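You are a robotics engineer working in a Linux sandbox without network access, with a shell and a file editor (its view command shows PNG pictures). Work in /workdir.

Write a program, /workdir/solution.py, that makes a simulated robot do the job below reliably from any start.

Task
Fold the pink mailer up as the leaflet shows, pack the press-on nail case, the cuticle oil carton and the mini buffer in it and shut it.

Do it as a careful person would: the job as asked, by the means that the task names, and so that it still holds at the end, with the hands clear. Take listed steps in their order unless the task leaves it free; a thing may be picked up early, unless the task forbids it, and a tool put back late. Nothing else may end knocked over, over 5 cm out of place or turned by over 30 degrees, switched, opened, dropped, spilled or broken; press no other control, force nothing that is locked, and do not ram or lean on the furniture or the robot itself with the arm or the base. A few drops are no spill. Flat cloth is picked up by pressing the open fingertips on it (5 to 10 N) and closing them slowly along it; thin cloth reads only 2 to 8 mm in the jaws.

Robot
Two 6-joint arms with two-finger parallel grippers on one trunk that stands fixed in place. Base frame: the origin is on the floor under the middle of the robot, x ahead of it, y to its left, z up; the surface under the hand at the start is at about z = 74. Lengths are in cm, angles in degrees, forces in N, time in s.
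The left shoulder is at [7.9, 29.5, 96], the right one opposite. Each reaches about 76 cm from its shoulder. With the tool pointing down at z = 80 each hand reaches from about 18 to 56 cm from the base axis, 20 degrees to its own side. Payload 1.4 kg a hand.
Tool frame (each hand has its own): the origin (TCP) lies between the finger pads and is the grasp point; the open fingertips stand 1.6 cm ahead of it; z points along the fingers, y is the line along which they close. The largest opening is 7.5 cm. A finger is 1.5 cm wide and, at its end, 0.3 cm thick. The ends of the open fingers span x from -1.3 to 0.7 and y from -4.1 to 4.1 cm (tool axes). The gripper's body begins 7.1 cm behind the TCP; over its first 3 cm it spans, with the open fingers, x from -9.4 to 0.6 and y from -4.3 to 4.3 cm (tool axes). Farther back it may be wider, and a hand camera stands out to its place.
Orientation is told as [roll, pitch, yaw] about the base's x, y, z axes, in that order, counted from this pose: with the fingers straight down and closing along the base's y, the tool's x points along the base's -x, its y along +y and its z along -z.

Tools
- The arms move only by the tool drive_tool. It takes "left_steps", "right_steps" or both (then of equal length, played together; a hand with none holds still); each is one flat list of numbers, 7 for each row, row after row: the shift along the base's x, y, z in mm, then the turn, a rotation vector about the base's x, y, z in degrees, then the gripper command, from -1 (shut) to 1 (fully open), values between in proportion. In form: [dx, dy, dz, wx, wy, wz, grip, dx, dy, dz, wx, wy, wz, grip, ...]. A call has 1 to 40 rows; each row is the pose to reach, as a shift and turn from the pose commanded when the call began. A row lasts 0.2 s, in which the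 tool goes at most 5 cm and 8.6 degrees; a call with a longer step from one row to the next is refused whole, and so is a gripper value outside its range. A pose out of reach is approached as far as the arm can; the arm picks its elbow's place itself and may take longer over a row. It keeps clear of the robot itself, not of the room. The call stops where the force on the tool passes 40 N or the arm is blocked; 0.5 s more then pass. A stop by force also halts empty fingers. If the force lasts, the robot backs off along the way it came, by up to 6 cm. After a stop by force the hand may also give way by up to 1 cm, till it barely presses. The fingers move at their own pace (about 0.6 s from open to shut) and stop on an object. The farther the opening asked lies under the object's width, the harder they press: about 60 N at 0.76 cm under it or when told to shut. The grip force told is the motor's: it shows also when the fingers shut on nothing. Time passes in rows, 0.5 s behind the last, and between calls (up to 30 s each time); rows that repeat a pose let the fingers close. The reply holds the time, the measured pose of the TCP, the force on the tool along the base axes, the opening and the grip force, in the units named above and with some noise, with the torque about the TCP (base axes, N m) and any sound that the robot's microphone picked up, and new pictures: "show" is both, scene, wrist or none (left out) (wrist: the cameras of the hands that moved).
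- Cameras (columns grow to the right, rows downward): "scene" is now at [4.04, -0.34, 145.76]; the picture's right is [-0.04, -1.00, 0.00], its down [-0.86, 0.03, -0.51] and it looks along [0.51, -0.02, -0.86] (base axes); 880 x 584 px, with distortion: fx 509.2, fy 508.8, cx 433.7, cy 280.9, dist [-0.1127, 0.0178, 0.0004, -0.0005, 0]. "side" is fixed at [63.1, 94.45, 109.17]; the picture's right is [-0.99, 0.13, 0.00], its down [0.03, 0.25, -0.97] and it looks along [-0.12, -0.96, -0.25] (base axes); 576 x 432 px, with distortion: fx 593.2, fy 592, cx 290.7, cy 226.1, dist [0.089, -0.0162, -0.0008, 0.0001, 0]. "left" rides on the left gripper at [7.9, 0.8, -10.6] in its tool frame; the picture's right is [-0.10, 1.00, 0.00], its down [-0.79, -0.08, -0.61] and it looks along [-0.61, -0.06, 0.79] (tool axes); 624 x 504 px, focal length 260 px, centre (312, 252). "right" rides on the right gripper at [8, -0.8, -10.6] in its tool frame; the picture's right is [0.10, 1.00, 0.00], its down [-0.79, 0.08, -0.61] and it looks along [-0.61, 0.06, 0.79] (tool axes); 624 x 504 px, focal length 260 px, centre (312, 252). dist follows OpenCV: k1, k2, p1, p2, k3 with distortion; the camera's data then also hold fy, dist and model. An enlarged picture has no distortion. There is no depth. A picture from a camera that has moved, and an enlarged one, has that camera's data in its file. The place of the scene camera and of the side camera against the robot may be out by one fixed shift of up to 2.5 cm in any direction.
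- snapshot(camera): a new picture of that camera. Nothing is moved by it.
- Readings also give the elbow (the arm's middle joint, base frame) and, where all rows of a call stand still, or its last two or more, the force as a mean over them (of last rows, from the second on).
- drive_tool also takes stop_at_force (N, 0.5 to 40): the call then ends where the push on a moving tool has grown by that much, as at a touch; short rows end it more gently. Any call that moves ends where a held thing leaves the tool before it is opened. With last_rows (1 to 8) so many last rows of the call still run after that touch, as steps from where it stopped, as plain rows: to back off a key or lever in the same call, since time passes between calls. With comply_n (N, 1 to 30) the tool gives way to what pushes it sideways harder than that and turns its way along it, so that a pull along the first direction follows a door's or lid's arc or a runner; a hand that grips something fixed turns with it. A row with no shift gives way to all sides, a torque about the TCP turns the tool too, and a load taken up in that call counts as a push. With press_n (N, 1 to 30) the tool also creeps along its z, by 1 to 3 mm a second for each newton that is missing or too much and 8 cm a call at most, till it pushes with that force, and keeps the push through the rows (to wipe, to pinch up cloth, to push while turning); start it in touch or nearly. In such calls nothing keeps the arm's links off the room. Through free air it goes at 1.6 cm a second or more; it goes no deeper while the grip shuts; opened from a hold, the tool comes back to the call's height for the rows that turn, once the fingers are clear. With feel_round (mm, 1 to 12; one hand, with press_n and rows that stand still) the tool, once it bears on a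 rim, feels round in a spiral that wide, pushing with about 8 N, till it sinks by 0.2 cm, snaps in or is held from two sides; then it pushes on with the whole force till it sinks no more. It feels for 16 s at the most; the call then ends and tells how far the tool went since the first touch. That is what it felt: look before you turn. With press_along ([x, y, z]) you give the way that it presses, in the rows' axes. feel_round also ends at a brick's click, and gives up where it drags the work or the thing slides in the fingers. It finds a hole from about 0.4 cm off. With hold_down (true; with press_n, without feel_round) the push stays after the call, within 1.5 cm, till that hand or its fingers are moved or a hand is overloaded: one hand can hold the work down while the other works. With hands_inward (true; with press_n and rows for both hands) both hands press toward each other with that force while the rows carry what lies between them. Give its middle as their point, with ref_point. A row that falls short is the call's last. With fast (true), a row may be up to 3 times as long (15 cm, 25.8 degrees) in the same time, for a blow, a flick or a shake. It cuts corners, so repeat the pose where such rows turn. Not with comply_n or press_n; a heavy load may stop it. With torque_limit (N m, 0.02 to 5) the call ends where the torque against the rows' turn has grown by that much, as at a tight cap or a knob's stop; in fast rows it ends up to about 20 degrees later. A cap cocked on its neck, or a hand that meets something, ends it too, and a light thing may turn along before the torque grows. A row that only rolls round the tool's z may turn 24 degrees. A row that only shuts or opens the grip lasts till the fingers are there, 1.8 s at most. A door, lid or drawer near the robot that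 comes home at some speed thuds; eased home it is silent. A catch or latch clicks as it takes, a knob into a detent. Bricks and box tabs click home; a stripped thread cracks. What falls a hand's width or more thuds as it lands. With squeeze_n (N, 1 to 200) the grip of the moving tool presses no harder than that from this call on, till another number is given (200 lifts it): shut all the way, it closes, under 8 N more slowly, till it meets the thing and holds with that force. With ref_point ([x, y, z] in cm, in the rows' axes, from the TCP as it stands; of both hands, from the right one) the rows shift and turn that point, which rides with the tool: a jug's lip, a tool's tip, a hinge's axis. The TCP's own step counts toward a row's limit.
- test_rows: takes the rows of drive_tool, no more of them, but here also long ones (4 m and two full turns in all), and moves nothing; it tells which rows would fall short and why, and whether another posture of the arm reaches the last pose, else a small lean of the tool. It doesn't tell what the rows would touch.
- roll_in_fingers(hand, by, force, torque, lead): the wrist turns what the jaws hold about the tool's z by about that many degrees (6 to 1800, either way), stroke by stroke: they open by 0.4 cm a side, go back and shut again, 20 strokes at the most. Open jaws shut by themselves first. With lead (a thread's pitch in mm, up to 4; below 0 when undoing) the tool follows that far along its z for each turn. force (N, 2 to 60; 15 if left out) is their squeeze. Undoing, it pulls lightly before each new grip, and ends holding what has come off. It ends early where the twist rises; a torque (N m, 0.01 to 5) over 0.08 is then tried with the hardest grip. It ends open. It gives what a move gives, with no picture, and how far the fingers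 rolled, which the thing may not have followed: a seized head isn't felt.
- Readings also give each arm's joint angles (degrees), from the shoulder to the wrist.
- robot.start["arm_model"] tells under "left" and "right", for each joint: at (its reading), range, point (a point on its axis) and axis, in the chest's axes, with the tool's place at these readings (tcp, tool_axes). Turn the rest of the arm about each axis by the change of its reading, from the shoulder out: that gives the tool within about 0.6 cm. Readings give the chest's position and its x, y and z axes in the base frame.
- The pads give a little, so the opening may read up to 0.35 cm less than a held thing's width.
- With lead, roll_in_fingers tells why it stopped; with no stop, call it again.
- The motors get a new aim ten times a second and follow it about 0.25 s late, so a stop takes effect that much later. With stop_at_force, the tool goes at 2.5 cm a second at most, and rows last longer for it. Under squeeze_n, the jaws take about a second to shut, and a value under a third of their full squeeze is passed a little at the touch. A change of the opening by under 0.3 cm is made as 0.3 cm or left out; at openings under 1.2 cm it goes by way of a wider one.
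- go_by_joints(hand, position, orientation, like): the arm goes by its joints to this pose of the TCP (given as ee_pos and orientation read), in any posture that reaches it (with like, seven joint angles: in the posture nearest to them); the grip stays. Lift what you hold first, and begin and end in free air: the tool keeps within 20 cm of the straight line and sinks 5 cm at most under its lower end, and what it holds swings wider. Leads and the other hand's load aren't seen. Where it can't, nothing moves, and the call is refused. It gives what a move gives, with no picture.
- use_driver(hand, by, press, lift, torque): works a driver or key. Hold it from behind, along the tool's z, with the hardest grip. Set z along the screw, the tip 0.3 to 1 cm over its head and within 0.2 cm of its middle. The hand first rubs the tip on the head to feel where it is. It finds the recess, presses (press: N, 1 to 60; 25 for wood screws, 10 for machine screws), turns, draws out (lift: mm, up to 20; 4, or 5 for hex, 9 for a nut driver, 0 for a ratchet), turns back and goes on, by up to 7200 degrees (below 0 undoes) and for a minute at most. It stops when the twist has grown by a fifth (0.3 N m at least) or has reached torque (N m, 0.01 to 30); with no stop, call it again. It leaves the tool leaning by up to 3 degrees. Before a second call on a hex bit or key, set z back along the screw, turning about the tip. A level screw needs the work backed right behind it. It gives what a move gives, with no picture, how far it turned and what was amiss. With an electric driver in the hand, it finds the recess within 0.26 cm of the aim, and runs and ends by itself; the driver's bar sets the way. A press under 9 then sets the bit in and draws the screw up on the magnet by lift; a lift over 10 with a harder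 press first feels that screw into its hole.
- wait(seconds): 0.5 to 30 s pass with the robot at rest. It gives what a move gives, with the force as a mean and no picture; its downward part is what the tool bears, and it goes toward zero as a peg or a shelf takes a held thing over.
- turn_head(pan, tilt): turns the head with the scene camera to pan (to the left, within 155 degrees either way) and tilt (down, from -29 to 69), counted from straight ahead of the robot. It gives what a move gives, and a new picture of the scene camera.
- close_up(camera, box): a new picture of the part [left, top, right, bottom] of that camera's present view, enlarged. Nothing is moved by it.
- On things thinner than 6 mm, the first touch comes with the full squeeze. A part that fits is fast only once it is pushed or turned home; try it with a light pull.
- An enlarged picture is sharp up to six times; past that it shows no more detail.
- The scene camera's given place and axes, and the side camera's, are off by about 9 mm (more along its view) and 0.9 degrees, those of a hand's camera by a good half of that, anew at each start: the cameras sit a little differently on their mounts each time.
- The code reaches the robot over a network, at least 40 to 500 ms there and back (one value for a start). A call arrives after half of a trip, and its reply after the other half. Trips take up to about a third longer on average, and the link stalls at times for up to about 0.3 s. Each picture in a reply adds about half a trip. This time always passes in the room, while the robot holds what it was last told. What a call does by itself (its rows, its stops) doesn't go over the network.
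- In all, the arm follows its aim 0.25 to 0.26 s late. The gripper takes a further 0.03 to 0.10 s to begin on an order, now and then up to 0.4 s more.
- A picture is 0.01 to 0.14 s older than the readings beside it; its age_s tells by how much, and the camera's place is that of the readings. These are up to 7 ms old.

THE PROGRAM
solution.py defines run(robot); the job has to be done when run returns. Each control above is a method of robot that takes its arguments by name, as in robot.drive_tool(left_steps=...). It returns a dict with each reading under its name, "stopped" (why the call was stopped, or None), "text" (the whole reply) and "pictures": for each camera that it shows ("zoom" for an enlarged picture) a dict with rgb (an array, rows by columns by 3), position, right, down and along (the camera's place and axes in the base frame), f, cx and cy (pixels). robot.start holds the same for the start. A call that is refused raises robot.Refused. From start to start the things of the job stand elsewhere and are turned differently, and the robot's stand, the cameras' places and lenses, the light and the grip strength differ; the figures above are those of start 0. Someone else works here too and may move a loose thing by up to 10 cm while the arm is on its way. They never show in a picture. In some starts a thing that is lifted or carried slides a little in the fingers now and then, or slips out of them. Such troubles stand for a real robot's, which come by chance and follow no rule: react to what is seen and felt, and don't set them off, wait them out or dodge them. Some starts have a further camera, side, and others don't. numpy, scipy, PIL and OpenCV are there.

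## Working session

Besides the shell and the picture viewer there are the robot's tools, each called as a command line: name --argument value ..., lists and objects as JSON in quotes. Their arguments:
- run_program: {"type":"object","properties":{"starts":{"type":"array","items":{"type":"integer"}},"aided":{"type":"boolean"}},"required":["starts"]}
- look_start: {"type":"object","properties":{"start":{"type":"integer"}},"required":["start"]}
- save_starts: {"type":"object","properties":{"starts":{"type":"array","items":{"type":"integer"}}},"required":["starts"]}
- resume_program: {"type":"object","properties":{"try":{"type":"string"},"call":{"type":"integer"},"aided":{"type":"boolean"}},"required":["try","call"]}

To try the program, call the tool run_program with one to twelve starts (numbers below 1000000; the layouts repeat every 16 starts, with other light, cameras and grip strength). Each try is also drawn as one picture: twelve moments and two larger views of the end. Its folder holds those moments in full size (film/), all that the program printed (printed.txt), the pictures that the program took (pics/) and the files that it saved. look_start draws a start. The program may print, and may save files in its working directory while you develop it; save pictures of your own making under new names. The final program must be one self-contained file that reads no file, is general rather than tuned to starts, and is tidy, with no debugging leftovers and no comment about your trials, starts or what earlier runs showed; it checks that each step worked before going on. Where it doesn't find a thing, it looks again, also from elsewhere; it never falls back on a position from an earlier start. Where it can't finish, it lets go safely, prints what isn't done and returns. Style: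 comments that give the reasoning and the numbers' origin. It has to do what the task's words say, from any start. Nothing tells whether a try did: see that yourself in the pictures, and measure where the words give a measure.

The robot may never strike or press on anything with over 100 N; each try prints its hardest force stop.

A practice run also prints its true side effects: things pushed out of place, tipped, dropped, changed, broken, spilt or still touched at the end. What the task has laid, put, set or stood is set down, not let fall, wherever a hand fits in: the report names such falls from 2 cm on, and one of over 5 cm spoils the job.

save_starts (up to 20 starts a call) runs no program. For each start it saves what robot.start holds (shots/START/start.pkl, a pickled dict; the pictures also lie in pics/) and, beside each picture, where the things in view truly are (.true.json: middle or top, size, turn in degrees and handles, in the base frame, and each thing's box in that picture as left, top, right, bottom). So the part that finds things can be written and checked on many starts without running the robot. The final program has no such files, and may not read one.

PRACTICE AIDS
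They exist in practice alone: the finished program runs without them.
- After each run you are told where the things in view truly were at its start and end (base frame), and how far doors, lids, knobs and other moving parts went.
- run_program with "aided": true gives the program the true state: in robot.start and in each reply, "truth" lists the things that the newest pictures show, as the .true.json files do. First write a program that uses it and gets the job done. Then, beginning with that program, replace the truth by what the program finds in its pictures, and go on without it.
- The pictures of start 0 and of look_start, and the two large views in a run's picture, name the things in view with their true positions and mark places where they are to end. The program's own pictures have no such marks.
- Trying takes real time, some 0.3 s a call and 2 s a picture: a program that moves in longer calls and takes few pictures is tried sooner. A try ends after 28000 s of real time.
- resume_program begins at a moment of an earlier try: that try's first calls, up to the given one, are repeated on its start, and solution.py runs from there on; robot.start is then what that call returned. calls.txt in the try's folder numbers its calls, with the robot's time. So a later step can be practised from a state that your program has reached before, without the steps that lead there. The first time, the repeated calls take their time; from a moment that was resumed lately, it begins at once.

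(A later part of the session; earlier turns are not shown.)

```bash
cd /workdir/src; cat a_geo.py b_arm.py c_rig.py d_model.py
```

```text
import re
from collections import namedtuple
from contextlib import suppress
from functools import partial
from itertools import product

import cv2
import numpy as np
from scipy.optimize import least_squares
from scipy.sparse import csgraph, csr_matrix
from scipy.spatial.transform import Rotation

# ---------------------------------------------------------------- geometry (cm, degrees, N)

TABLE = 74.0
UP, ZERO = np.array([0.0, 0.0, 1.0]), np.zeros(3)
HANDS = ('left', 'right')
OTHER = {'left': 'right', 'right': 'left'}


def vec(*a):
    return np.array(a[0] if len(a) == 1 else a, float)


def norm(v):
    return np.linalg.norm(v, axis=-1)


def unit(v):
    return vec(v) / (norm(v)[..., None] + 1e-12)


def dot(a, b):
    return (a * b).sum(-1)


def cos(deg):
    return np.cos(np.radians(deg))


def sin(deg):
    return np.sin(np.radians(deg))


def atan2(y, x):
    return np.degrees(np.arctan2(y, x))


def wrap(deg, period=360):
    return (deg + period / 2) % period - period / 2


def spin(w):
    """The rotation matrix of a rotation vector."""
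    return Rotation.from_rotvec(w, degrees=True).as_matrix()


def rot(axis, deg):
    return spin(unit(axis) * deg)


def rotvec(R):
    return Rotation.from_matrix(R).as_rotvec(degrees=True)


def axes(z, x):
    """Tool axes with the fingers along z and the camera's side as near to x as can be."""
    z = unit(z)
    x = unit(x - z * dot(x, z)[..., None])
    return np.stack([x, np.cross(z, x), z], -1)


def box_gap(X, low, high):
    """How far points lie outside a box (below 0: inside)."""
    off = np.maximum(low - X, X - high)
    return norm(np.maximum(off, 0)) + np.minimum(off.max(-1), 0)


def project(cam, P):
    P = np.atleast_2d(P) - cam['position']
    depth = P @ cam['along']
    x, y = P @ cam['right'] / depth, P @ cam['down'] / depth
    if 'dist' in cam:
        k1, k2, p1, p2, k3 = cam['dist']
        r = x * x + y * y
        k = 1 + k1 * r + k2 * r * r + k3 * r ** 3
        x, y = x * k + 2 * p1 * x * y + p2 * (r + 2 * x * x), y * k + p1 * (r + 2 * y * y) + 2 * p2 * x * y
    return np.stack([cam['f'] * x + cam['cx'], cam.get('fy', cam['f']) * y + cam['cy']], -1)


class Failed(Exception):
    """A step did not work; the text says which."""


class OutOfReach(Failed):
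    """The robot would not take a hand as far as it was asked."""


# ---------------------------------------------------------------- the arms

# Link lengths and joint ranges as robot.start['arm_model'] gives them; the left arm mirrors the right.
MIRROR = {'right': 1, 'left': -1}
FOOT = {'right': vec(6, -30, 96), 'left': vec(6, 30, 96)}
UPPER_ARM, FOREARM, FOREARM_BEND, WRIST = 26.4, 25.22, 13.76, 7.39
TCP_FROM_WRIST, CAMERA = vec(4.39, 0, 16.63), vec(8, 0, -10.6)
RANGES = vec([(-148, 173), (-88, 118), (2, 175), (-88, 88), (2, 178), (-118, 118)])
STIFFNESS = vec(75, 75, 78, 12, 13, 12)  # N m a radian: the joints' torque over their lag while the hand presses
TIP = 1.6
WIDE = 7.5


def arm_plane(azimuth):
    """The way out from the shoulder, and the way across the arm's plane."""
    out = np.stack([cos(azimuth), sin(azimuth), 0 * azimuth], -1)
    return out, np.cross(UP, out)


def dipped(out, deg):
    return out * cos(deg)[..., None] - UP * sin(deg)[..., None]


def ik(hand, P, R):
    """Joint angles for TCP poses, the degrees left to the nearest limit, and shoulder, elbow and wrist joints."""
    wrist = P - R @ TCP_FROM_WRIST
    azimuth = atan2(wrist[..., 1] - FOOT[hand][1], wrist[..., 0] - FOOT[hand][0])
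    out, across = arm_plane(azimuth)
    x, z = R[..., 0], R[..., 2]
    pitch = atan2(-z[..., 2], dot(z, out))
    swing = np.degrees(np.arcsin(np.clip(dot(z, across), -1, 1)))
    shoulder, knuckle = FOOT[hand] + 2 * out, wrist - WRIST * dipped(out, pitch)
    span = norm(knuckle - shoulder)

    def angle_between(a, b, opposite):
        return np.degrees(np.arccos(np.clip((a * a + b * b - opposite ** 2) / (2 * a * b), -1, 1)))
    q2 = 90 - atan2((knuckle - shoulder)[..., 2], dot(knuckle - shoulder, out)) - angle_between(UPPER_ARM, span, FOREARM)
    q3 = 180 - angle_between(UPPER_ARM, FOREARM, span) + FOREARM_BEND
    x0, m = -dipped(out, pitch - 90), MIRROR[hand]
    q = np.stack([m * azimuth, q2, q3, pitch - q2 - q3 + 90, 90 - m * swing, m * atan2(dot(np.cross(x0, x), z), dot(x0, x))], -1)
    # A straight elbow is a limit too: a centimetre of reach left counts as 8 degrees.
    margin = np.minimum(np.minimum(q - RANGES[:, 0], RANGES[:, 1] - q).min(-1), 8 * (UPPER_ARM + FOREARM - span))
    return q, margin, (shoulder, shoulder + UPPER_ARM * dipped(out, q2 - 90), knuckle, wrist)


def fk(hand, q):
    m = MIRROR[hand]
    out, across = arm_plane(m * q[..., 0])
    forearm = q[..., 1] + q[..., 2] - 90
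    pitch, swing, roll = forearm + q[..., 3], (m * (90 - q[..., 4]))[..., None], m * q[..., 5:]
    wrist = (FOOT[hand] + 2 * out + UPPER_ARM * dipped(out, q[..., 1] - 90)
             + FOREARM * dipped(out, forearm - FOREARM_BEND) + WRIST * dipped(out, pitch))
    z, x0 = dipped(out, pitch) * cos(swing) + across * sin(swing), -dipped(out, pitch - 90)
    R = axes(z, x0 * cos(roll) + np.cross(z, x0) * sin(roll))
    return wrist + R @ TCP_FROM_WRIST, R


def levers(hand, q):
    """How far the fingertips move for a turn of each joint, in metres a radian."""
    P, R = fk(hand, q[..., None, :] + 0.1 * np.eye(7, 6))
    tips = P + TIP * R[..., 2]
    return (tips[..., :6, :] - tips[..., 6:, :]) / 100 / np.radians(0.1)


def give(hand, q, push):
    """By how many degrees the joints yield when the fingertips push with a force."""
    return np.degrees(dot(levers(hand, q), push[..., None, :]) / STIFFNESS)


def push_for(hand, q, lag):
    """The force under which the fingertips lag so far behind their aim."""
    L = levers(hand, q)
    return np.linalg.solve(100 * L.T / STIFFNESS @ L + 0.01 * np.eye(3), lag)


def hand_balls():
    """Balls that fill a hand, as the pictures show it: x, y, z, radius, and the side to which each opens."""
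    # A finger is a plate that widens at 45 degrees away from the camera, toward its 'heel', and thickens to 2.4 cm.
    # Along its rim the balls lie so close that no card fits between them.
    plate = [(.4, 1.4), (.35, .6), (.25, -.35), (.15, -1.45), (0, -2.9), (-.4, -4.9),
             (-.45, 1.4), (-.95, .85), (-1.5, .2), (-2.15, -.55), (-2.85, -1.35), (-3.55, -2.3), (-4.6, -3.5), (-6.4, -4.7), (-8.6, -5.4),
             (-1.7, -2.4), (-2.6, -4.4)]
    radii = np.interp([-z for _, z in plate], (-1.6, 1.2, 5.5), (.18, .38, 1.2))
    balls = [(x, s * r, z, r, s) for (x, z), r in zip(plate, radii) for s in (-1, 1)]
    fingers = len(balls)
    balls += [(x, y, -7.5, 1.4, 0) for x in (-.7, -3.3, -5.9, -8.5) for y in (-3, -1, 1, 3)]
    balls += [(-4.4, 0, z, 3, 0) for z in (-10.5, -13, -15.5, -18)]
    balls += [(8.5, 0, -12, 2.3, 0), (5, 0, -12.4, .9, 0), (3, 0, -12.4, .9, 0), (1, 0, -12.4, .9, 0)]
    return vec(balls), fingers


BALLS, FINGER_BALLS = hand_balls()


def body(hand, P, R, opening):
    """Middles and radii of balls that fill hand and arm, and the degrees left to the joints' limits."""
    _, margin, (shoulder, elbow, knuckle, wrist) = ik(hand, P, R)
    local = BALLS[:, :3] + (np.asarray(opening)[..., None] * BALLS[:, 4] / 2)[..., None] * vec(0, 1, 0)
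    back = unit(np.cross(wrist - knuckle, np.cross(UP, wrist - FOOT[hand])))
    arm = [wrist + 5.5 * back, knuckle + 4 * back] + [knuckle + (elbow - knuckle) * k for k in np.linspace(0, 1, 6)]
    arm.append((shoulder + elbow) / 2)
    X = np.concatenate([P[..., None, :] + local @ np.swapaxes(R, -1, -2), np.stack(arm, -2)], -2)
    return X, np.r_[BALLS[:, 3], 3.8, 3.4, 4.2, 4.2, 4.4, 4.6, 5, 5.5, 5.5], margin


def fingertip(R, opening, toward):
    """From the TCP to the end of the gripping face of the finger that is farther toward a direction."""
    return R[..., 2] * TIP + R[..., 1] * (np.sign(dot(R[..., 1], toward)) * opening / 2)[..., None]


def corner_drop(R):
    """How far the lower corner of a leaning finger's 1.2 cm wide end lies under its middle."""
    return 0.6 * np.abs(R[..., 2, 0])[..., None] * UP


# ---------------------------------------------------------------- moving

# Friction stops each joint this far short of its aim (read off aim and arrival in free moves, less a sixth).
SLACK = vec(0.28, 1.15, 0.85, 1.1, 1.0, 0.9)
# A pose to reach (None keeps the last), the force of the fingertips there, and the mailer as it then is.
Step = namedtuple('Step', 'p R jaws push mailer', defaults=(None, None, None, ZERO, None))


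def in_small_steps(steps):
    """The same path with a step about every millimetre."""
    path = [steps[0]]
    for a, b in zip(steps, steps[1:]):
        turn, n = rotvec(b.R @ a.R.T), int(10 * norm(b.p - a.p)) + 1
        path += [Step(a.p + k * (b.p - a.p), spin(k * turn) @ a.R, a.jaws + k * (b.jaws - a.jaws), a.push + k * (b.push - a.push), b.mailer)
                 for k in np.arange(1, n + 1) / n]
    return path


class Hand:
    """What is known of one hand. Poses are true ones: readings put right by what its camera last saw."""

    def __init__(self, name, reading):
        self.name = name
        self.shift, self.turn = np.zeros(3), np.eye(3)
        self.mounts, self.fixes = [], np.zeros((0, 6))
        self.read(reading)
        self.jaws = self.opening
        self.resume()

    def read(self, reading):
        turned = Rotation.from_euler('xyz', reading[self.name + '_orientation'], degrees=True).as_matrix()
        self.raw = vec(reading[self.name + '_ee_pos']), turned @ np.diag([-1.0, 1.0, -1.0])
        self.opening = reading[self.name + '_opening']
        self.force = vec(reading[self.name + '_ft_force'])

    def resume(self):
        """After a stop the robot's aim is where the hand is."""
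        self.joints, self.heading, self.push = ik(self.name, *self.raw)[0], np.zeros(6), ZERO

    def check_aim(self):
        """Rows count from the last command, so an error in what that was would last. In free air it shows."""
        if norm(self.pose[0] - self.aim[0]) > 1:
            self.joints = ik(self.name, *self.raw)[0]

    @property
    def pose(self):
        return self.raw[0] + self.shift, self.turn @ self.raw[1]

    @property
    def aim(self):
        p, R = fk(self.name, self.joints)
        return p + self.shift, self.turn @ R

    def put_right(self, shift, turn):
        self.shift, self.turn = self.shift + shift, turn @ self.turn
        self.fixes = np.vstack([self.fixes, np.r_[self.shift, rotvec(self.turn) @ self.raw[1]]])

    def expect(self, R):
        """In a new posture the best guess is the mean of the errors so far; their turn rides with the tool."""
        mean = self.fixes.sum(0) / (len(self.fixes) + 0.3)
        self.shift, self.turn = mean[:3], spin(R @ mean[3:])

    def command(self, p, R, push):
        q = ik(self.name, p - self.shift, self.turn.T @ R)[0]
        self.heading = np.clip(self.heading + (q - self.joints) / 0.15, -1, 1)
        self.joints, self.push = q, push
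        return self.commanded()

    def commanded(self):
        """Each joint is led by its slack and by what it yields to the push, so that the hand keeps its pose."""
        q = self.joints + SLACK * self.heading + give(self.name, self.joints, self.push)
        # Where a wrist joint would pass its limit, the whole hand is shifted instead.
        (p, R), (_, Q) = fk(self.name, q), fk(self.name, np.r_[q[:3], np.clip(q[3:], RANGES[3:, 0] + 2, RANGES[3:, 1] - 2)])
        return p + TIP * (R - Q)[:, 2], Q


class Rig:
    """The robot's calls, and the newest readings."""

    def __init__(self, robot):
        self.robot = robot
        self.hands = {name: Hand(name, robot.start) for name in HANDS}
        self.clicks = 0

    def call(self, name, **args):
        try:
            reply = getattr(self.robot, name)(**args)
        except self.robot.Refused as refusal:
            for hand in self.hands.values():
                hand.resume()
            raise Failed(f'the robot refused a call: {refusal}') from refusal
        for hand in self.hands.values():
            if hand.name + '_ee_pos' in reply:
                hand.read(reply)
        self.clicks += sum(line.count('click') for line in reply['text'].splitlines() if 'heard' in line)
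        return reply

    def picture(self, camera):
        return self.call('snapshot', camera=camera)['pictures'][camera]

    def move(self, name, steps, stride=2.5, rest=0, **options):
        """Drive through steps, by stride cm a row at most; 3.5 N of push count as a centimetre."""
        hand = self.hands[name]
        rows = [(*hand.commanded(), 0, hand.joints, hand.heading, hand.push)]
        for step in steps:
            (p, R), push = hand.aim, hand.push
            shift, turn = (ZERO if step.p is None else step.p - p), (ZERO if step.R is None else rotvec(step.R @ R.T))
            hand.jaws = hand.jaws if step.jaws is None else step.jaws
            n = int(max(norm(shift + (step.push - push) / 3.5) / stride, norm(turn) / 7) - 1e-3) + 1
            for k in np.arange(1, n + 1) / n:
                (a, Ra), (b, Rb) = rows[-1][:2], hand.command(p + shift * k, spin(turn * k) @ R, push + (step.push - push) * k)
                w = rotvec(Rb @ Ra.T)
                parts = int(max(norm(b - a) / 4.9, norm(w) / 8.5)) + 1
                rows += [(a + (b - a) * j, spin(w * j) @ Ra, hand.jaws, hand.joints, hand.heading, hand.push) for j in np.arange(1, parts + 1) / parts]
        rows += rows[-1:] * rest
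        for first in range(0, len(rows) - 1, 40):
            reply = self.drive(name, rows[first:first + 41], **options)
            short = re.search(r'out of reach.*?\(row (\d+): (.*?);', reply['text'])
            if reply['stopped']:
                hand.resume()
                raise Failed(f"the {name} hand stopped: {reply['stopped']}")
            if short:
                p, R, _, hand.joints, hand.heading, hand.push = rows[first + int(short[1]) - 1]
                if 'meet' in short[2]:
                    # Right at the robot's guard the next move might be refused too.
                    away = vec(2, 0, 0) if 'body' in short[2] else vec(0, -2 * MIRROR[name], 0)
                    self.drive(name, [(p, R), (p + away, R, hand.jaws)])
                    hand.joints = hand.joints + ik(name, p + away, R)[0] - ik(name, p, R)[0]
                raise OutOfReach(f'the {name} hand fell short: {short[2]}')

    def drive(self, name, rows, **options):
        """One call, from the pose in the first row through the poses and openings in the others."""
        p0, R0 = rows[0][:2]
        numbers = [float(v) for p, R, jaws, *_ in rows[1:] for v in (*(10 * (p - p0)), *rotvec(R @ R0.T), np.clip(2 * jaws / WIDE - 1, -1, 1))]
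        return self.call('drive_tool', **{name + '_steps': numbers}, **options)

    def go(self, name, p=None, R=None, jaws=None, push=ZERO, **options):
        self.move(name, [Step(p, R, jaws, push)], **options)

    def follow(self, name, steps, pace=1.3, most=4.5, finger=ZERO):
        """Work along a path against a load that is only roughly known. Gives the mailer as far as it was bent.

        The aim gains a pace with each call, but in the direction that the path has where the lagging hand truly is.
        If only one finger works, its side is given, so that the jaws may open or close on the way.
        """
        hand, path = self.hands[name], in_small_steps(steps)
        P = vec([step.p + fingertip(step.R, step.jaws, finger) for step in path])
        along = np.r_[0, np.cumsum(norm(np.diff(P, axis=0)))]
        tangents, i, lag, aside = unit(np.gradient(P, axis=0)), 0, 0.0, np.zeros(3)
        while along[-1] - along[i] > 0.25 and lag < most and norm(hand.push) < 23:
            k = min(np.searchsorted(along, along[i] + pace), len(P) - 1)
            try:
                self.move(name, [path[k]._replace(push=path[k].push + push_for(name, hand.joints, lag * tangents[k] + aside))], stride=0.7)
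            except OutOfReach:
                lag = most
            tip = hand.pose[0] + fingertip(hand.pose[1], hand.opening, finger)
            i += np.argmin(norm(P[i:k + 25] - tip))
            lag += max(along[k] - along[i], 0.3) if k == len(P) - 1 else along[k] - along[i]
            aside += 0.6 * (P[i] - tip)
            aside -= tangents[i] * (aside @ tangents[i])
            aside *= min(1, 2.5 / (norm(aside) + 1e-9))
        return path[i].mailer

    def settle(self, name, step, within=0.2, tries=2):
        """Add what the hand still lacks of a pose to its aim. More than friction explains is a touch, and is left."""
        hand = self.hands[name]
        for _ in range(tries):
            p, R = hand.pose
            error = rotvec(step.R @ R.T)
            if norm(step.p - p) > 1.3 or (norm(step.p - p) < within and norm(error) < 2.5):
                break
            self.go(name, hand.aim[0] + 0.9 * (step.p - p), spin(0.7 * error) @ hand.aim[1], push=hand.push)


# ---------------------------------------------------------------- the mailer

CARD = 0.3


def blank():
    """Panel -> (parent, a point of its crease, the way out from it, outline), measured on the flat blank.

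    u runs to the right and v to the back, from the middle of the base.
    """
    def box(u0, u1, v0, v1):
        return [(u0, v0), (u1, v0), (u1, v1), (u0, v1)]
    tuck = [(-8.17, 23.6), (8.17, 23.6), (8.17, 27.3), (7.5, 28.65), (6.1, 29.3), (-6.1, 29.3), (-7.5, 28.65), (-8.17, 27.3)]
    ear = [(9.5, 6.1), (14.95, 6.1), (14.95, 10.3), (12.35, 11.75), (9.5, 11.75)]
    wing = [(8.73 + 5.27 * k, 12.4 + 5.0 * k ** 1.8) for k in np.linspace(0, 1, 6)] + [(14, 21.1), (8.73, 23)]
    inner = [(16.82, -5.6), (22.85, -5.3), (22.85, 5.3), (16.82, 5.6)]
    panels = {'base': (None, (0, 0), (1, 0), box(-9.82, 9.82, -5.9, 5.9)),
              'front': ('base', (0, -5.9), (0, -1), box(-9.48, 9.48, -12.2, -5.9)),
              'back': ('base', (0, 5.9), (0, 1), box(-9.48, 9.48, 5.9, 12.2)),
              'lid': ('back', (0, 12.2), (0, 1), box(-8.73, 8.73, 12.2, 23.6)),
              'tuck': ('lid', (0, 23.6), (0, 1), tuck)}
    for side, s in (('R', 1), ('L', -1)):
        for name, parent, crease, outline in (('fear', 'front', 9.5, [(u, -v) for u, v in ear]), ('bear', 'back', 9.5, ear),
                                              ('wing', 'lid', 8.73, wing), ('outer', 'base', 9.82, box(9.82, 16.12, -5.9, 5.9)),
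                                              ('top', 'outer' + side, 16.12, box(16.12, 16.82, -5.6, 5.6)),
                                              ('inner', 'top' + side, 16.82, inner)):
            panels[name + side] = parent, (s * crease, 0), (s, 0), [(s * u, v) for u, v in outline]
    return panels


def half_planes(outline):
    """Inward normals and offsets of a convex outline's sides."""
    P = vec(outline)
    N = unit((np.roll(P, -1, 0) - P)[:, ::-1] * (-1, 1))
    N *= np.sign(dot(P.mean(0) - P, N))[:, None]
    return N.T, dot(P, N)


PANELS = blank()
SIDES = {name: half_planes(panel[3]) for name, panel in PANELS.items()}
SIGN = {'R': 1, 'L': -1}


def wall_creases(side):
    return [name + side for name in ('outer', 'top', 'inner')]


def springs_back_to(bend):
    """The angle at which a crease rests after it was bent this far (a line through measured pairs)."""
    return 0.62 * max(bend - 14, 0)


def bend_for(rest):
    return rest / 0.62 + 14


def crease_torque(length, bend, rest=0):
    """N cm that hold a crease of this length at an angle (from the hands' lag): elastic near its rest, then nearly even."""
    return length * (1.1 + 0.006 * bend) * min(1, (bend - rest) / (bend_for(abs(rest)) - abs(rest)))


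class Mailer:
    """The middle and turn of the base, and the angle of every crease; the base's is how far it is rocked back."""

    name = 'pink mailer'

    def __init__(self, centre, yaw, **angles):
        self.centre, self.yaw = vec(centre[0], centre[1], TABLE), yaw
        self.pose = np.r_[self.centre[:2], yaw]
        self.angle = {name: float(angles.get(name, 0)) for name in PANELS}
        self.R = rot(UP, yaw)
        self.u, self.v = self.R[:, 0], self.R[:, 1]
        rocked = self.R @ rot((-1, 0, 0), self.angle['base'])
        self.frames = {'base': (rocked, self.at(0, 5.9, CARD / 2) - 5.9 * rocked[:, 1])}

    def but(self, **angles):
        return Mailer(self.centre, self.yaw, **{**self.angle, **angles})

    def stands(self, side):
        """Whether a side wall is rolled in. One that is not held by its tabs springs much farther open."""
        outer, top, inner = (self.angle[name] for name in wall_creases(side))
        return outer > 75 and top + inner > 140

    def settled(self):
        """A crease that seems to be open by less than can be measured lies flat, and a side wall squares all that it holds."""
        square = [name for side in SIGN if self.stands(side) for name in (*wall_creases(side), 'fear' + side, 'bear' + side, 'front', 'back')]
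        return self.but(**{**{name: 0 for name, angle in self.angle.items() if abs(angle) < 7}, **dict.fromkeys(square, 90)})

    def moved(self, centre, yaw):
        return Mailer(centre, yaw, **self.angle)

    def at(self, u, v, z=0.0):
        return self.centre + self.R @ vec(u, v, z)

    def local(self, p):
        return (p - self.centre) @ self.R

    def frame(self, name):
        """Turn and shift that take a panel from the flat blank to where it is."""
        if name not in self.frames:
            parent, crease, out, _ = PANELS[name]
            R, t = self.frame(parent)
            Q = R @ rot((out[1], -out[0], 0), self.angle[name])
            self.frames[name] = Q, t + (R - Q) @ vec(*crease, 0)
        return self.frames[name]

    def on(self, name, uv, over=0.0):
        """Where points of the blank are, so far over the middle of the card."""
        R, t = self.frame(name)
        return t + vec(uv) @ R[:, :2].T + over * R[:, 2]

    def across(self, name):
        """The way from a panel's crease to its free edge, and the way that it faces."""
        R = self.frame(name)[0]
        return R @ vec(*PANELS[name][2], 0), R[:, 2]

    def crease(self, name):
        """A point of a panel's crease, the way out from it on the flat, and the way that the panel first rises."""
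        parent, point, out, _ = PANELS[name]
        R = self.frame(parent)[0]
        return self.on(parent, point), R @ vec(*out, 0), R[:, 2]

    def outline(self, name):
        return self.on(name, PANELS[name][3])

    def shapes(self):
        return [self.outline(name) for name in PANELS]

    def rims(self):
        return np.concatenate([P + k * (np.roll(P, 1, 0) - P) for P in self.shapes() for k in (0, .25, .5, .75)])

    def beside(self, name, X):
        """How far points lie outside a panel's outline (below 0: inside), and how far over its middle."""
        R, t = self.frame(name)
        L, (N, offset) = (X - t) @ R, SIDES[name]
        return (offset - L[..., :2] @ N).max(-1), L[..., 2]

    def gap(self, name, X):
        outside, over = self.beside(name, X)
        return np.hypot(np.maximum(outside, 0), over) - CARD / 2
```

```bash
cd /workdir/src; cat k_pack.py l_job.py
```

```text
# ---------------------------------------------------------------- packing

GOODS = (CASE, CARTON, BUFFER)
# Place and turn in the mailer, or their mirror image. They leave room for the fingers, the tuck flap and the wings.
PLACES = {CASE: (-2.6, 1.8, 0), CARTON: (-1.5, -2.9, 0), BUFFER: (5.7, 0.7, 90)}
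SOFT_GRIP = 6


class Packer(Folder):
    """Moving the goods from the tray into the mailer."""

    def __init__(self, robot):
        super().__init__(robot)
        self.tray_home, self.packed = None, {}

    def find_goods(self):
        """Survey the table, and find each of the goods that are still to be packed closely."""
        self.survey()
        view, tray = self.head_view(gaze=self.gaze), self.space.things[TRAY]
        self.space.things = {TRAY: tray}
        for name in GOODS:
            with suppress(Failed):
                if name not in self.packed:
                    thing, view = self.search(Thing(name, tray.centre + TRAY_FLOOR * UP, 0), view if self.gaze == GAZES[0] else None)
                    around = thing.centre + 10 * vec(list(product((-1, 1), (-1, 1), (0,))))
                    self.space.things[name] = find(self.head_view(around), self.wood, thing, 2)[0]

    def spot(self, name, view, thing, radius, turn=12):
        """A thing where a hand's view shows it, or None. Glare may leave no more of the carton than its end."""
        seen, score = find(view, self.woods[name], thing, radius, turn)
        return seen if score > (0.1 if thing.name == CARTON else 0.2) else None

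    def look_at(self, name, thing, radius):
        """Put a hand's pose right by where its camera shows a thing."""
        hand, view = self.hands[name], self.hand_view(name)
        seen = self.spot(name, view, thing, radius)
        if seen:
            turn = rot(UP, np.clip(thing.yaw - seen.yaw, -8, 8))
            hand.shift, hand.turn = hand.shift + thing.centre - view.pivot - turn @ (seen.centre - view.pivot), turn @ hand.turn
        return bool(seen)

    def in_hand(self, name, thing, p, R):
        """Where a held thing would be if the hand were back at a pose. So a grip off its middle shows, and so does a slide."""
        hand, view = self.hands[name], self.hand_view(name)
        view.turn, view.shift = R @ hand.pose[1].T, p - hand.pose[0]
        if np.abs(hand.opening - thing.size[1:]).min() > 0.7:
            raise Failed(f'the {thing.name} has left the jaws')
        return self.spot(name, view, thing, 2.5, 1) or thing

    def look_in(self, name):
        """Find one of the goods in the mailer, whose walls hide it from the head. It is packed if the lid's flaps pass it."""
        hand = self.prepare([look_in()], []).hand
        view = self.look(hand)
        thing = self.spot(hand, view, Thing(name, self.mailer.at(0, 0, CARD), 0), 9, 90)
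        if not thing:
            raise Failed(f'the {name} is not to be seen')
        u, v, _ = self.mailer.local(thing.corners()).T
        self.space.things.pop(name, None)
        if self.mailer.gap('base', thing.centre) < 0.5 and ((np.abs(u).max() < 8.6 and v.min() > -5.2) or not self.can_pick(thing)):
            self.packed[name] = self.mailer.local(thing.centre)
        return thing

    def drag_tray(self, goal):
        """Fingertips pull the tray by its floor, as nearly from ahead of its middle as they can, so that it keeps its turn."""
        tray = self.space.things[TRAY]
        spots, heading = vec(list(product((-5, -2.5, 0, 2.5, 5), np.arange(-8, 8.1, 4 / 3)))), (unit(goal - tray.centre) @ tray.R)[:2]
        spots = spots[np.argsort(np.abs(spots @ (-heading[1], heading[0])) - 0.3 * spots @ heading)[:22]]
        plan = self.prepare([press_on(spots, 10, [tray.moved(p, tray.yaw) for p in np.linspace(tray.centre, goal, 3)], tray)], [])
        if not self.look_at(plan.hand, tray, 3):
            raise Failed('the tray is not where it was')
        steps = plan.steps(self.mailer)
        self.touch_down(plan.hand, *steps[1:3])
        self.rig.move(plan.hand, steps[3:], stride=1.2)
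        self.held = plan
        self.find_goods()

    def can_pick(self, thing):
        plan = choose(self.space, self.mailer, [pick_and_put(thing)], [])
        return plan and plan.room > 0.8

    def fetch_tray(self, name, radius):
        """Draw the tray no farther than brings one of the goods within a radius of a shoulder."""
        things, table = self.space.things, self.space.table
        tray, thing = things[TRAY], things[name]
        self.tray_home = tray.centre if self.tray_home is None else self.tray_home

        def cost(shift):
            X = np.concatenate([tray.underside() + k * shift for k in (0.5, 1)])
            room = min(table.map.read(table.free, X).min(), table.map.read(table.inside, X).min() + 1,
                       *[self.mailer.gap(panel, X + UP).min() - 5 for panel in PANELS])
            reach = min(norm((thing.centre + shift - foot)[:2]) for foot in FOOT.values())
            return norm(shift) + 4 * max(reach - radius, 0) + 20 * max(1 - room, 0)
        shift = min(vec(list(product(range(-30, 11, 2), range(-20, 21, 2), (0,)))), key=cost)
        if norm(shift) < 2 or tray.gap(thing.centre) > 0:
            raise Failed(f'no hand gets at the {name}')
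        self.drag_tray(tray.centre + shift)

    def goals_for(self, name):
        u, v, yaw = PLACES[name]
        sides = [np.sign(self.packed[CASE][0] * PLACES[CASE][0])] if CASE in self.packed else (1, -1)
        return [(side * u, v, yaw + half) for side in sides for half in (0, 180)]

    def lower(self, name, step, heights, push):
        """Come down to a pose. Friction sends the hand sideways as it sets off, so it is put right on the way."""
        hand = self.hands[name]
        self.rig.move(name, [Step(step.p + heights[0] * UP, step.R)], stride=0.8)
        for height in heights[1:]:
            self.rig.go(name, hand.aim[0] + np.clip(step.p - hand.pose[0], -1, 1) * (1, 1, 0) + (step.p[2] + height - hand.pose[0][2]) * UP,
                        push=-push * UP * (height == 0), stride=0.4)

    def pick(self, plan, thing):
        """Gives the pose in which the jaws closed."""
        rig, hand, steps = self.rig, self.hands[plan.hand], plan.steps(self.mailer)
        seen = self.look_at(hand.name, thing, 3)
        rig.move(hand.name, steps[1:2], stride=1.5)
        if not self.look_at(hand.name, thing, 2 if seen else 3):
            raise Failed(f'the {thing.name} is not where it was')
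        self.lower(hand.name, steps[2], (2.3, 1.8, 0), 3)
        if self.feel(hand.name, thing.centre[2], 1.0) < -1.3:
            raise Failed(f'a finger came down on the {thing.name}')
        rig.go(hand.name, hand.aim[0] + (steps[3].p[2] + 0.1 - hand.aim[0][2]) * UP)
        rig.go(hand.name, jaws=0, squeeze_n=SOFT_GRIP, rest=4)
        if np.abs(hand.opening - thing.size[1:]).min() > 0.7:
            raise Failed(f'the jaws missed the {thing.name}')
        p, R = hand.pose
        self.space.things.pop(thing.name, None)
        self.space.loads[hand.name] = (thing.underside() - p) @ R
        rig.go(hand.name, p + 2.8 * UP, stride=0.8)
        return p, R

    def put(self, plan, thing, p, R):
        hand, steps = self.hands[plan.hand], plan.steps(self.mailer)
        # It stays low until it is beside the mailer, so that it would not fall far.
        beside = self.mailer.at(19 * np.sign(self.mailer.local(p)[0]), -1, steps[5].p[2] - TABLE)
        if self.space.room(hand.name, beside[None], steps[4].R[None], hand.opening, self.mailer)[0] > 1 and norm(p - self.mailer.centre) > 22:
            self.travel(hand.name, beside, steps[4].R)
        self.travel(hand.name, steps[4].p, steps[4].R)
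        self.look(hand.name)
        off = (self.in_hand(hand.name, thing, p, R).centre - p) @ R - (thing.centre - steps[3].p) @ steps[3].R
        step = Step(steps[6].p - steps[6].R @ (off * (1, 0, 1)), steps[6].R)
        self.rig.go(hand.name, step.p + 7.2 * UP, step.R)
        self.set_down(hand.name, step)

    def set_down(self, name, step):
        """Lower what a hand holds until it bears on what is under it, and only then let go."""
        rig, hand = self.rig, self.hands[name]
        self.lower(name, step, (3.2, 2.2, 0), 2.5)
        if hand.pose[0][2] > step.p[2] + 2.3:
            raise Failed('what the hand holds has caught on something')
        rig.go(name, jaws=hand.opening + 1.0, push=-1.5 * UP, rest=2)
        self.space.loads = {}
        rig.go(name, hand.aim[0] + 8 * UP, stride=1)

    def pack(self, name):
        self.find_goods()
        thing = self.space.things.get(name)
        if not thing or self.mailer.gap('base', thing.centre) < 0.5:
            thing = self.look_in(name)
        if name in self.packed:
            return
        way = pick_and_put(thing, self.goals_for(name))
        if self.mailer.gap('base', thing.centre) > 0.5:
            if not self.can_pick(thing):
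                return self.fetch_tray(name, 49)
            if best_stand(self.space, self.mailer, FOR_PACKING, [({}, [way], [])])[0] < -2:
                return self.fetch_tray(name, 44)
            self.stand(FOR_PACKING, [({}, [way], [])])
        plan = self.prepare([way], [])
        p, R = self.pick(plan, thing)
        try:
            self.put(plan, thing, p, R)
        except Failed:
            if self.space.loads and self.hands[plan.hand].opening > 1:
                self.travel(plan.hand, p + 3.2 * UP, R)
                self.set_down(plan.hand, Step(p, R))
            raise
        self.look_in(name)


# ---------------------------------------------------------------- the job

# The arms are short and their wrists turn little, so each stage has its own best place and turn for the base (x, y, yaw).
FOR_WING = {'R': (36, -12, -135), 'L': (32, -11, -88)}
FOR_WALLS, FOR_SIDES, FOR_PACKING, FOR_LID = (38, -12, -135), (41, -11, -84), (37, -9, -90), (37, -7, -158)
UPRIGHT_WING, TURNED_EAR = 78, 74
TRIES = 7
EARS = ('fearR', 'bearR', 'fearL', 'bearL')
HOLDS = {'fearR': [AT_FRONT], 'bearR': [AT_EAR['L']], 'fearL': [AT_FRONT], 'bearL': [AT_EAR['R']], 'L': [AT_EAR['R']], 'R': [AT_SIDE['L']]}


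def wing_sweeps(name, rest):
    """A finger that fits under a low wing may lack the reach to fold it right over. Then it first raises it for a better one."""
    return [sweep_over(name, 168, 10.6, rest)] + [sweep_over(name, 85, 10.6, rest, 1.3)] * (rest < 35)


def wing_works(mailer, side):
    name, holds = 'wing' + side, [ON_LID[side]]
    rest = mailer.angle[name]
    return ([({}, [flip_up(name, 12)], holds)] * (rest < 7)
            + [({name: angle}, wing_sweeps(name, angle), holds) for angle in {max(rest, 14), max(rest, 40)}])


def side_works(side):
    ears = dict.fromkeys(EARS, 90)
    return [(ears, [roll_over(side)], HOLDS[side]), ({**ears, **dict.fromkeys(wall_creases(side), 90)}, [press_top(side, 14)], [])]


def side_doubts(side):
    return {'outer' + side: 24, 'inner' + side: 24, 'back': 10, 'front': 4}


FRONT_WORKS = [({'back': 78, 'lid': -55}, ways, holds) for ways, holds in (([sweep_over('front', FRONT_BEND, 19, 0)], [BY_FRONT]), ([rock_back()], []))]


class Job(Packer):
    """The steps of the leaflet. The wings are bent first, because they are the only handles that the flat blank has."""

    def __init__(self, robot):
        super().__init__(robot)
        self.clicks, self.presses = dict.fromkeys(SIGN, 0), dict.fromkeys(SIGN, 0)
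        self.flips, self.shuts = dict.fromkeys(SIGN, 0), 0

    def raise_wing(self):
        """The blank is hard to turn before it has a handle, so the wing that has more room as it lies comes first."""
        def task(side):
            return (*FOR_WING[side][:2], FOR_WING[side][2] if handles(self.mailer) else self.mailer.yaw), wing_works(self.mailer, side)

        def merit(side):
            return best_stand(self.space, self.mailer, *task(side))[0] + 0.1 * (side == 'L') + self.mailer.angle['wing' + side]
        sides = [side for side in SIGN if self.mailer.angle['wing' + side] <= UPRIGHT_WING]
        side = sides[0] if len(sides) == 1 else max(sides, key=merit)
        name = 'wing' + side
        self.stand(*task(side))
        for _ in range(2):
            if self.mailer.angle[name] < 7:
                self.flips[side] += 1
                self.flip(name, [ON_LID[side]], (9, 11, 13, 15)[self.flips[side] % 4])
        if self.mailer.angle[name] >= 7:
            self.sweep(wing_sweeps(name, self.mailer.angle[name]), name, [ON_LID[side]])

    def raise_back(self):
        self.stand(FOR_WALLS, [({}, Z_FOLDS, [BY_BACK])] + FRONT_WORKS)
        self.back_wall()
        self.survey(back=15, lid=15)

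    def raise_front(self):
        self.stand(FOR_WALLS, FRONT_WORKS)
        self.sweep([sweep_over('front', FRONT_BEND, 19, self.mailer.angle['front'])], 'front', [BY_FRONT])

    def turn_ear(self, name):
        """The place is chosen for the ears that are still to come too, which saves sliding."""
        later = [ear for ear in EARS if self.mailer.angle[ear] <= TURNED_EAR]
        self.stand(FOR_SIDES, [(dict.fromkeys(later[:k], 90), [swing_in(ear)], HOLDS[ear]) for k, ear in enumerate(later)] + side_works('L')[:1])
        self.swing(name, HOLDS[name])

    def close_side(self, side):
        clicks = self.rig.clicks
        try:
            if self.mailer.stands(side):
                self.presses[side] += 1
                self.press_tabs(side, 9 + 5 * self.presses[side])
            else:
                self.stand(FOR_SIDES, side_works(side), 0.9)
                # Once the walls are locked, an ear that stands out over the flap can't give way to it.
                for ear in EARS[:2] if side == 'R' and self.mailer.angle['outerR'] < 20 else ():
                    if self.mailer.angle[ear] < 82:
                        self.swing(ear, HOLDS[side])
                self.side_wall(side, HOLDS[side])
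        finally:
            self.clicks[side] += self.rig.clicks - clicks
        self.survey(**side_doubts(side))
        if self.clicks[side] > 1:
            self.mailer = self.mailer.but(**dict.fromkeys(wall_creases(side), 90)).settled()

    def ease_wing(self, name):
        """A wing that leans inward is in the tuck flap's way."""
        self.stand(self.mailer.pose, [({}, [EASE_WING[name]], [AT_FRONT])])
        self.twist(EASE_WING[name], name, 88)

    def fold_tuck(self):
        # On an upright lid the hand pushes straight down, and the mailer needs no holding.
        holds = [AT_FRONT] * (self.mailer.angle['lid'] < -25 or self.mailer.angle['tuck'] < 45)
        self.stand(FOR_LID, [({}, [BEND_TUCK], holds)] * (self.mailer.angle['tuck'] < 45) + [({'tuck': 55}, [hem()], holds)])
        if self.mailer.angle['tuck'] < 45:
            self.twist(BEND_TUCK, 'tuck', 65)
        if self.mailer.angle['tuck'] >= 45:
            self.hem_tuck(holds)

    def close_lid(self):
        if self.mailer.angle['tuck'] < 76 or self.mailer.angle['lid'] < -25:
            return self.fold_tuck()
        self.stand(FOR_LID, [({}, [tuck_in()], [])])
        self.shuts += 1
        self.shut(min(21 + 4 * self.shuts, 33))
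        self.mailer = self.mailer.but(lid=90, tuck=90)
        self.survey(lid=25, tuck=10)

    def stages(self):
        """Lists of steps. A step is a name, whether it is done, the work, and the creases in doubt if that breaks off."""
        def bent(name, least):
            return lambda: self.mailer.angle[name] > least

        def side_wall(side):
            # Each of its two tabs clicks as it goes home.
            return ('roll the side walls in', lambda: self.mailer.stands(side) and max(self.clicks[side], self.presses[side]) > 1,
                    partial(self.close_side, side), side_doubts(side))
        yield [('find the mailer', lambda: self.mailer is not None, self.survey, {})]
        yield [('bend the wings', lambda some=some: some(self.mailer.angle['wing' + side] > UPRIGHT_WING for side in SIGN),
                self.raise_wing, {'wingR': 26, 'wingL': 26}) for some in (any, all)]
        yield [('raise the back wall', bent('back', 52), self.raise_back, {'back': 20, 'lid': 20, 'wingR': 10})]
        yield [('raise the front wall', bent('front', 70), self.raise_front, {'front': 26, 'fearR': 11, 'fearL': 11})]
        yield [('turn the ears in', bent(ear, TURNED_EAR), partial(self.turn_ear, ear), {'back': 10, ear: 24}) for ear in EARS] + [side_wall('L')]
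        yield [side_wall('R')]
        yield [('pack the ' + name, lambda name=name: name in self.packed, partial(self.pack, name), {}) for name in GOODS]
        yield [('put the tray back', lambda: self.tray_home is None or norm(self.space.things[TRAY].centre - self.tray_home) < 2.5,
                lambda: self.drag_tray(self.tray_home), {})]
        yield [*(('set the wings square', lambda name=name: self.mailer.angle[name] < 95.5 or self.mailer.angle['lid'] > -25,
                  partial(self.ease_wing, name), {'lid': 10, name: 10}) for name in EASE_WING),
               ('fold the tuck flap', bent('tuck', 80), self.fold_tuck, {'lid': 22, 'tuck': 25})]
        yield [('shut the lid', bent('lid', 83), self.close_lid, {'lid': 30, 'tuck': 20})]

    def recover(self, creases):
        for _ in range(3):
            try:
                self.back_off()
                self.space.things = {name: thing for name, thing in self.space.things.items() if name == TRAY}
                self.survey(**creases)
                return
            except Failed as trouble:
                print(f'While getting clear: {trouble}.')

    def attempt(self, text, work, creases):
        """After any trouble, get clear and look at everything again."""
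        try:
            work()
        except Failed as trouble:
            print(f'Trying to {text}: {trouble}.')
            self.recover(creases)

    def finish(self, stage):
        """Work at the first step that is not done, for a later look may show that an earlier one has failed."""
        tries = [0] * len(stage)
        while True:
            k = next((k for k, (_, done, *_) in enumerate(stage) if not done()), None)
            if k is None or tries[k] == TRIES:
                return [] if k is None else stage[k:]
            tries[k] += 1
            self.attempt(stage[k][0], *stage[k][2:])

    def do(self):
        stages = list(self.stages())
        for k, stage in enumerate(stages):
            left = self.finish(stage)
            if left:
                self.recover({})
                print('Not done: ' + ', '.join(dict.fromkeys(text for text, *_ in sum(stages[k + 1:], left))) + '.')
                return
        print('The mailer is folded, packed and shut.')


def run(robot):
    Job(robot).do()
```

```bash
cd /workdir/src; ls ../runs/118_start2 ../runs/118_start2/pics | head -80; ./lg 118_start2 | tail -50
```

```text
../runs/118_start2:
calls.txt
film
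film.png
fit0633.jpg
fit0643.jpg
fit0643h.jpg
fit0671h.jpg
fit0674.jpg
fit0684.jpg
fit0684h.jpg
fit0712h.jpg
fit0714h.jpg
log.txt
pics
printed.txt
solution.py
state.pkl
trace.txt
view0633r.pkl
view0642h.pkl
view0643r.pkl
view0670h.pkl
view0671h.pkl
view0674r.pkl
view0683h.pkl
view0684r.pkl
view0711h.pkl
view0712h.pkl
view0713h.pkl
view0714h.pkl

../runs/118_start2/pics:
691_right.json
691_right.png
693_right.json
693_right.png
694_right.json
694_right.png
696_right.json
696_right.png
698_right.json
698_right.png
700_right.json
700_right.png
702_right.json
702_right.png
703_zoom.json
703_zoom.png
704_right.json
704_right.png
706_right.json
706_right.png
708_right.json
708_right.png
710_right.json
710_right.png
712_right.json
712_right.png
714_right.json
714_right.png
716_right.json
716_right.png
719_right.json
719_right.png
721_right.json
721_right.png
723_right.json
723_right.png
725_right.json
725_right.png
727_right.json
727_right.png
729_right.json
729_right.png
731_right.json
731_right.png
732_scene.json
732_scene.png
733_zoom.json
== 630 shut the lid 0s
630 PLAN tuck_in 2.5 r [4.4 5.2] z[-0.3 0.2 -0.9] x[1 0.1 -0.3]
633 look r 0.4 lid~-15/-11 tuck~106/104 
643 measure r 0.9 lid~46/42 tuck~120/119 
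671 stock lid~44/42 tuck~101/104 
== 671 shut the lid 95s
671 PLAN tuck_in 2.5 r [4.4 5.2] z[-0.3 0.2 -0.9] x[1 0.1 -0.3]
674 look r 0.4 lid~45/42 tuck~103/104 
684 measure r 0.5 lid~56/54 tuck~106/109 wingL~106/89 
712 stock lid~44/42 tuck~103/104 wingL~106/89 
714 stock wingL~107/89 
Not done: shut the lid.
```

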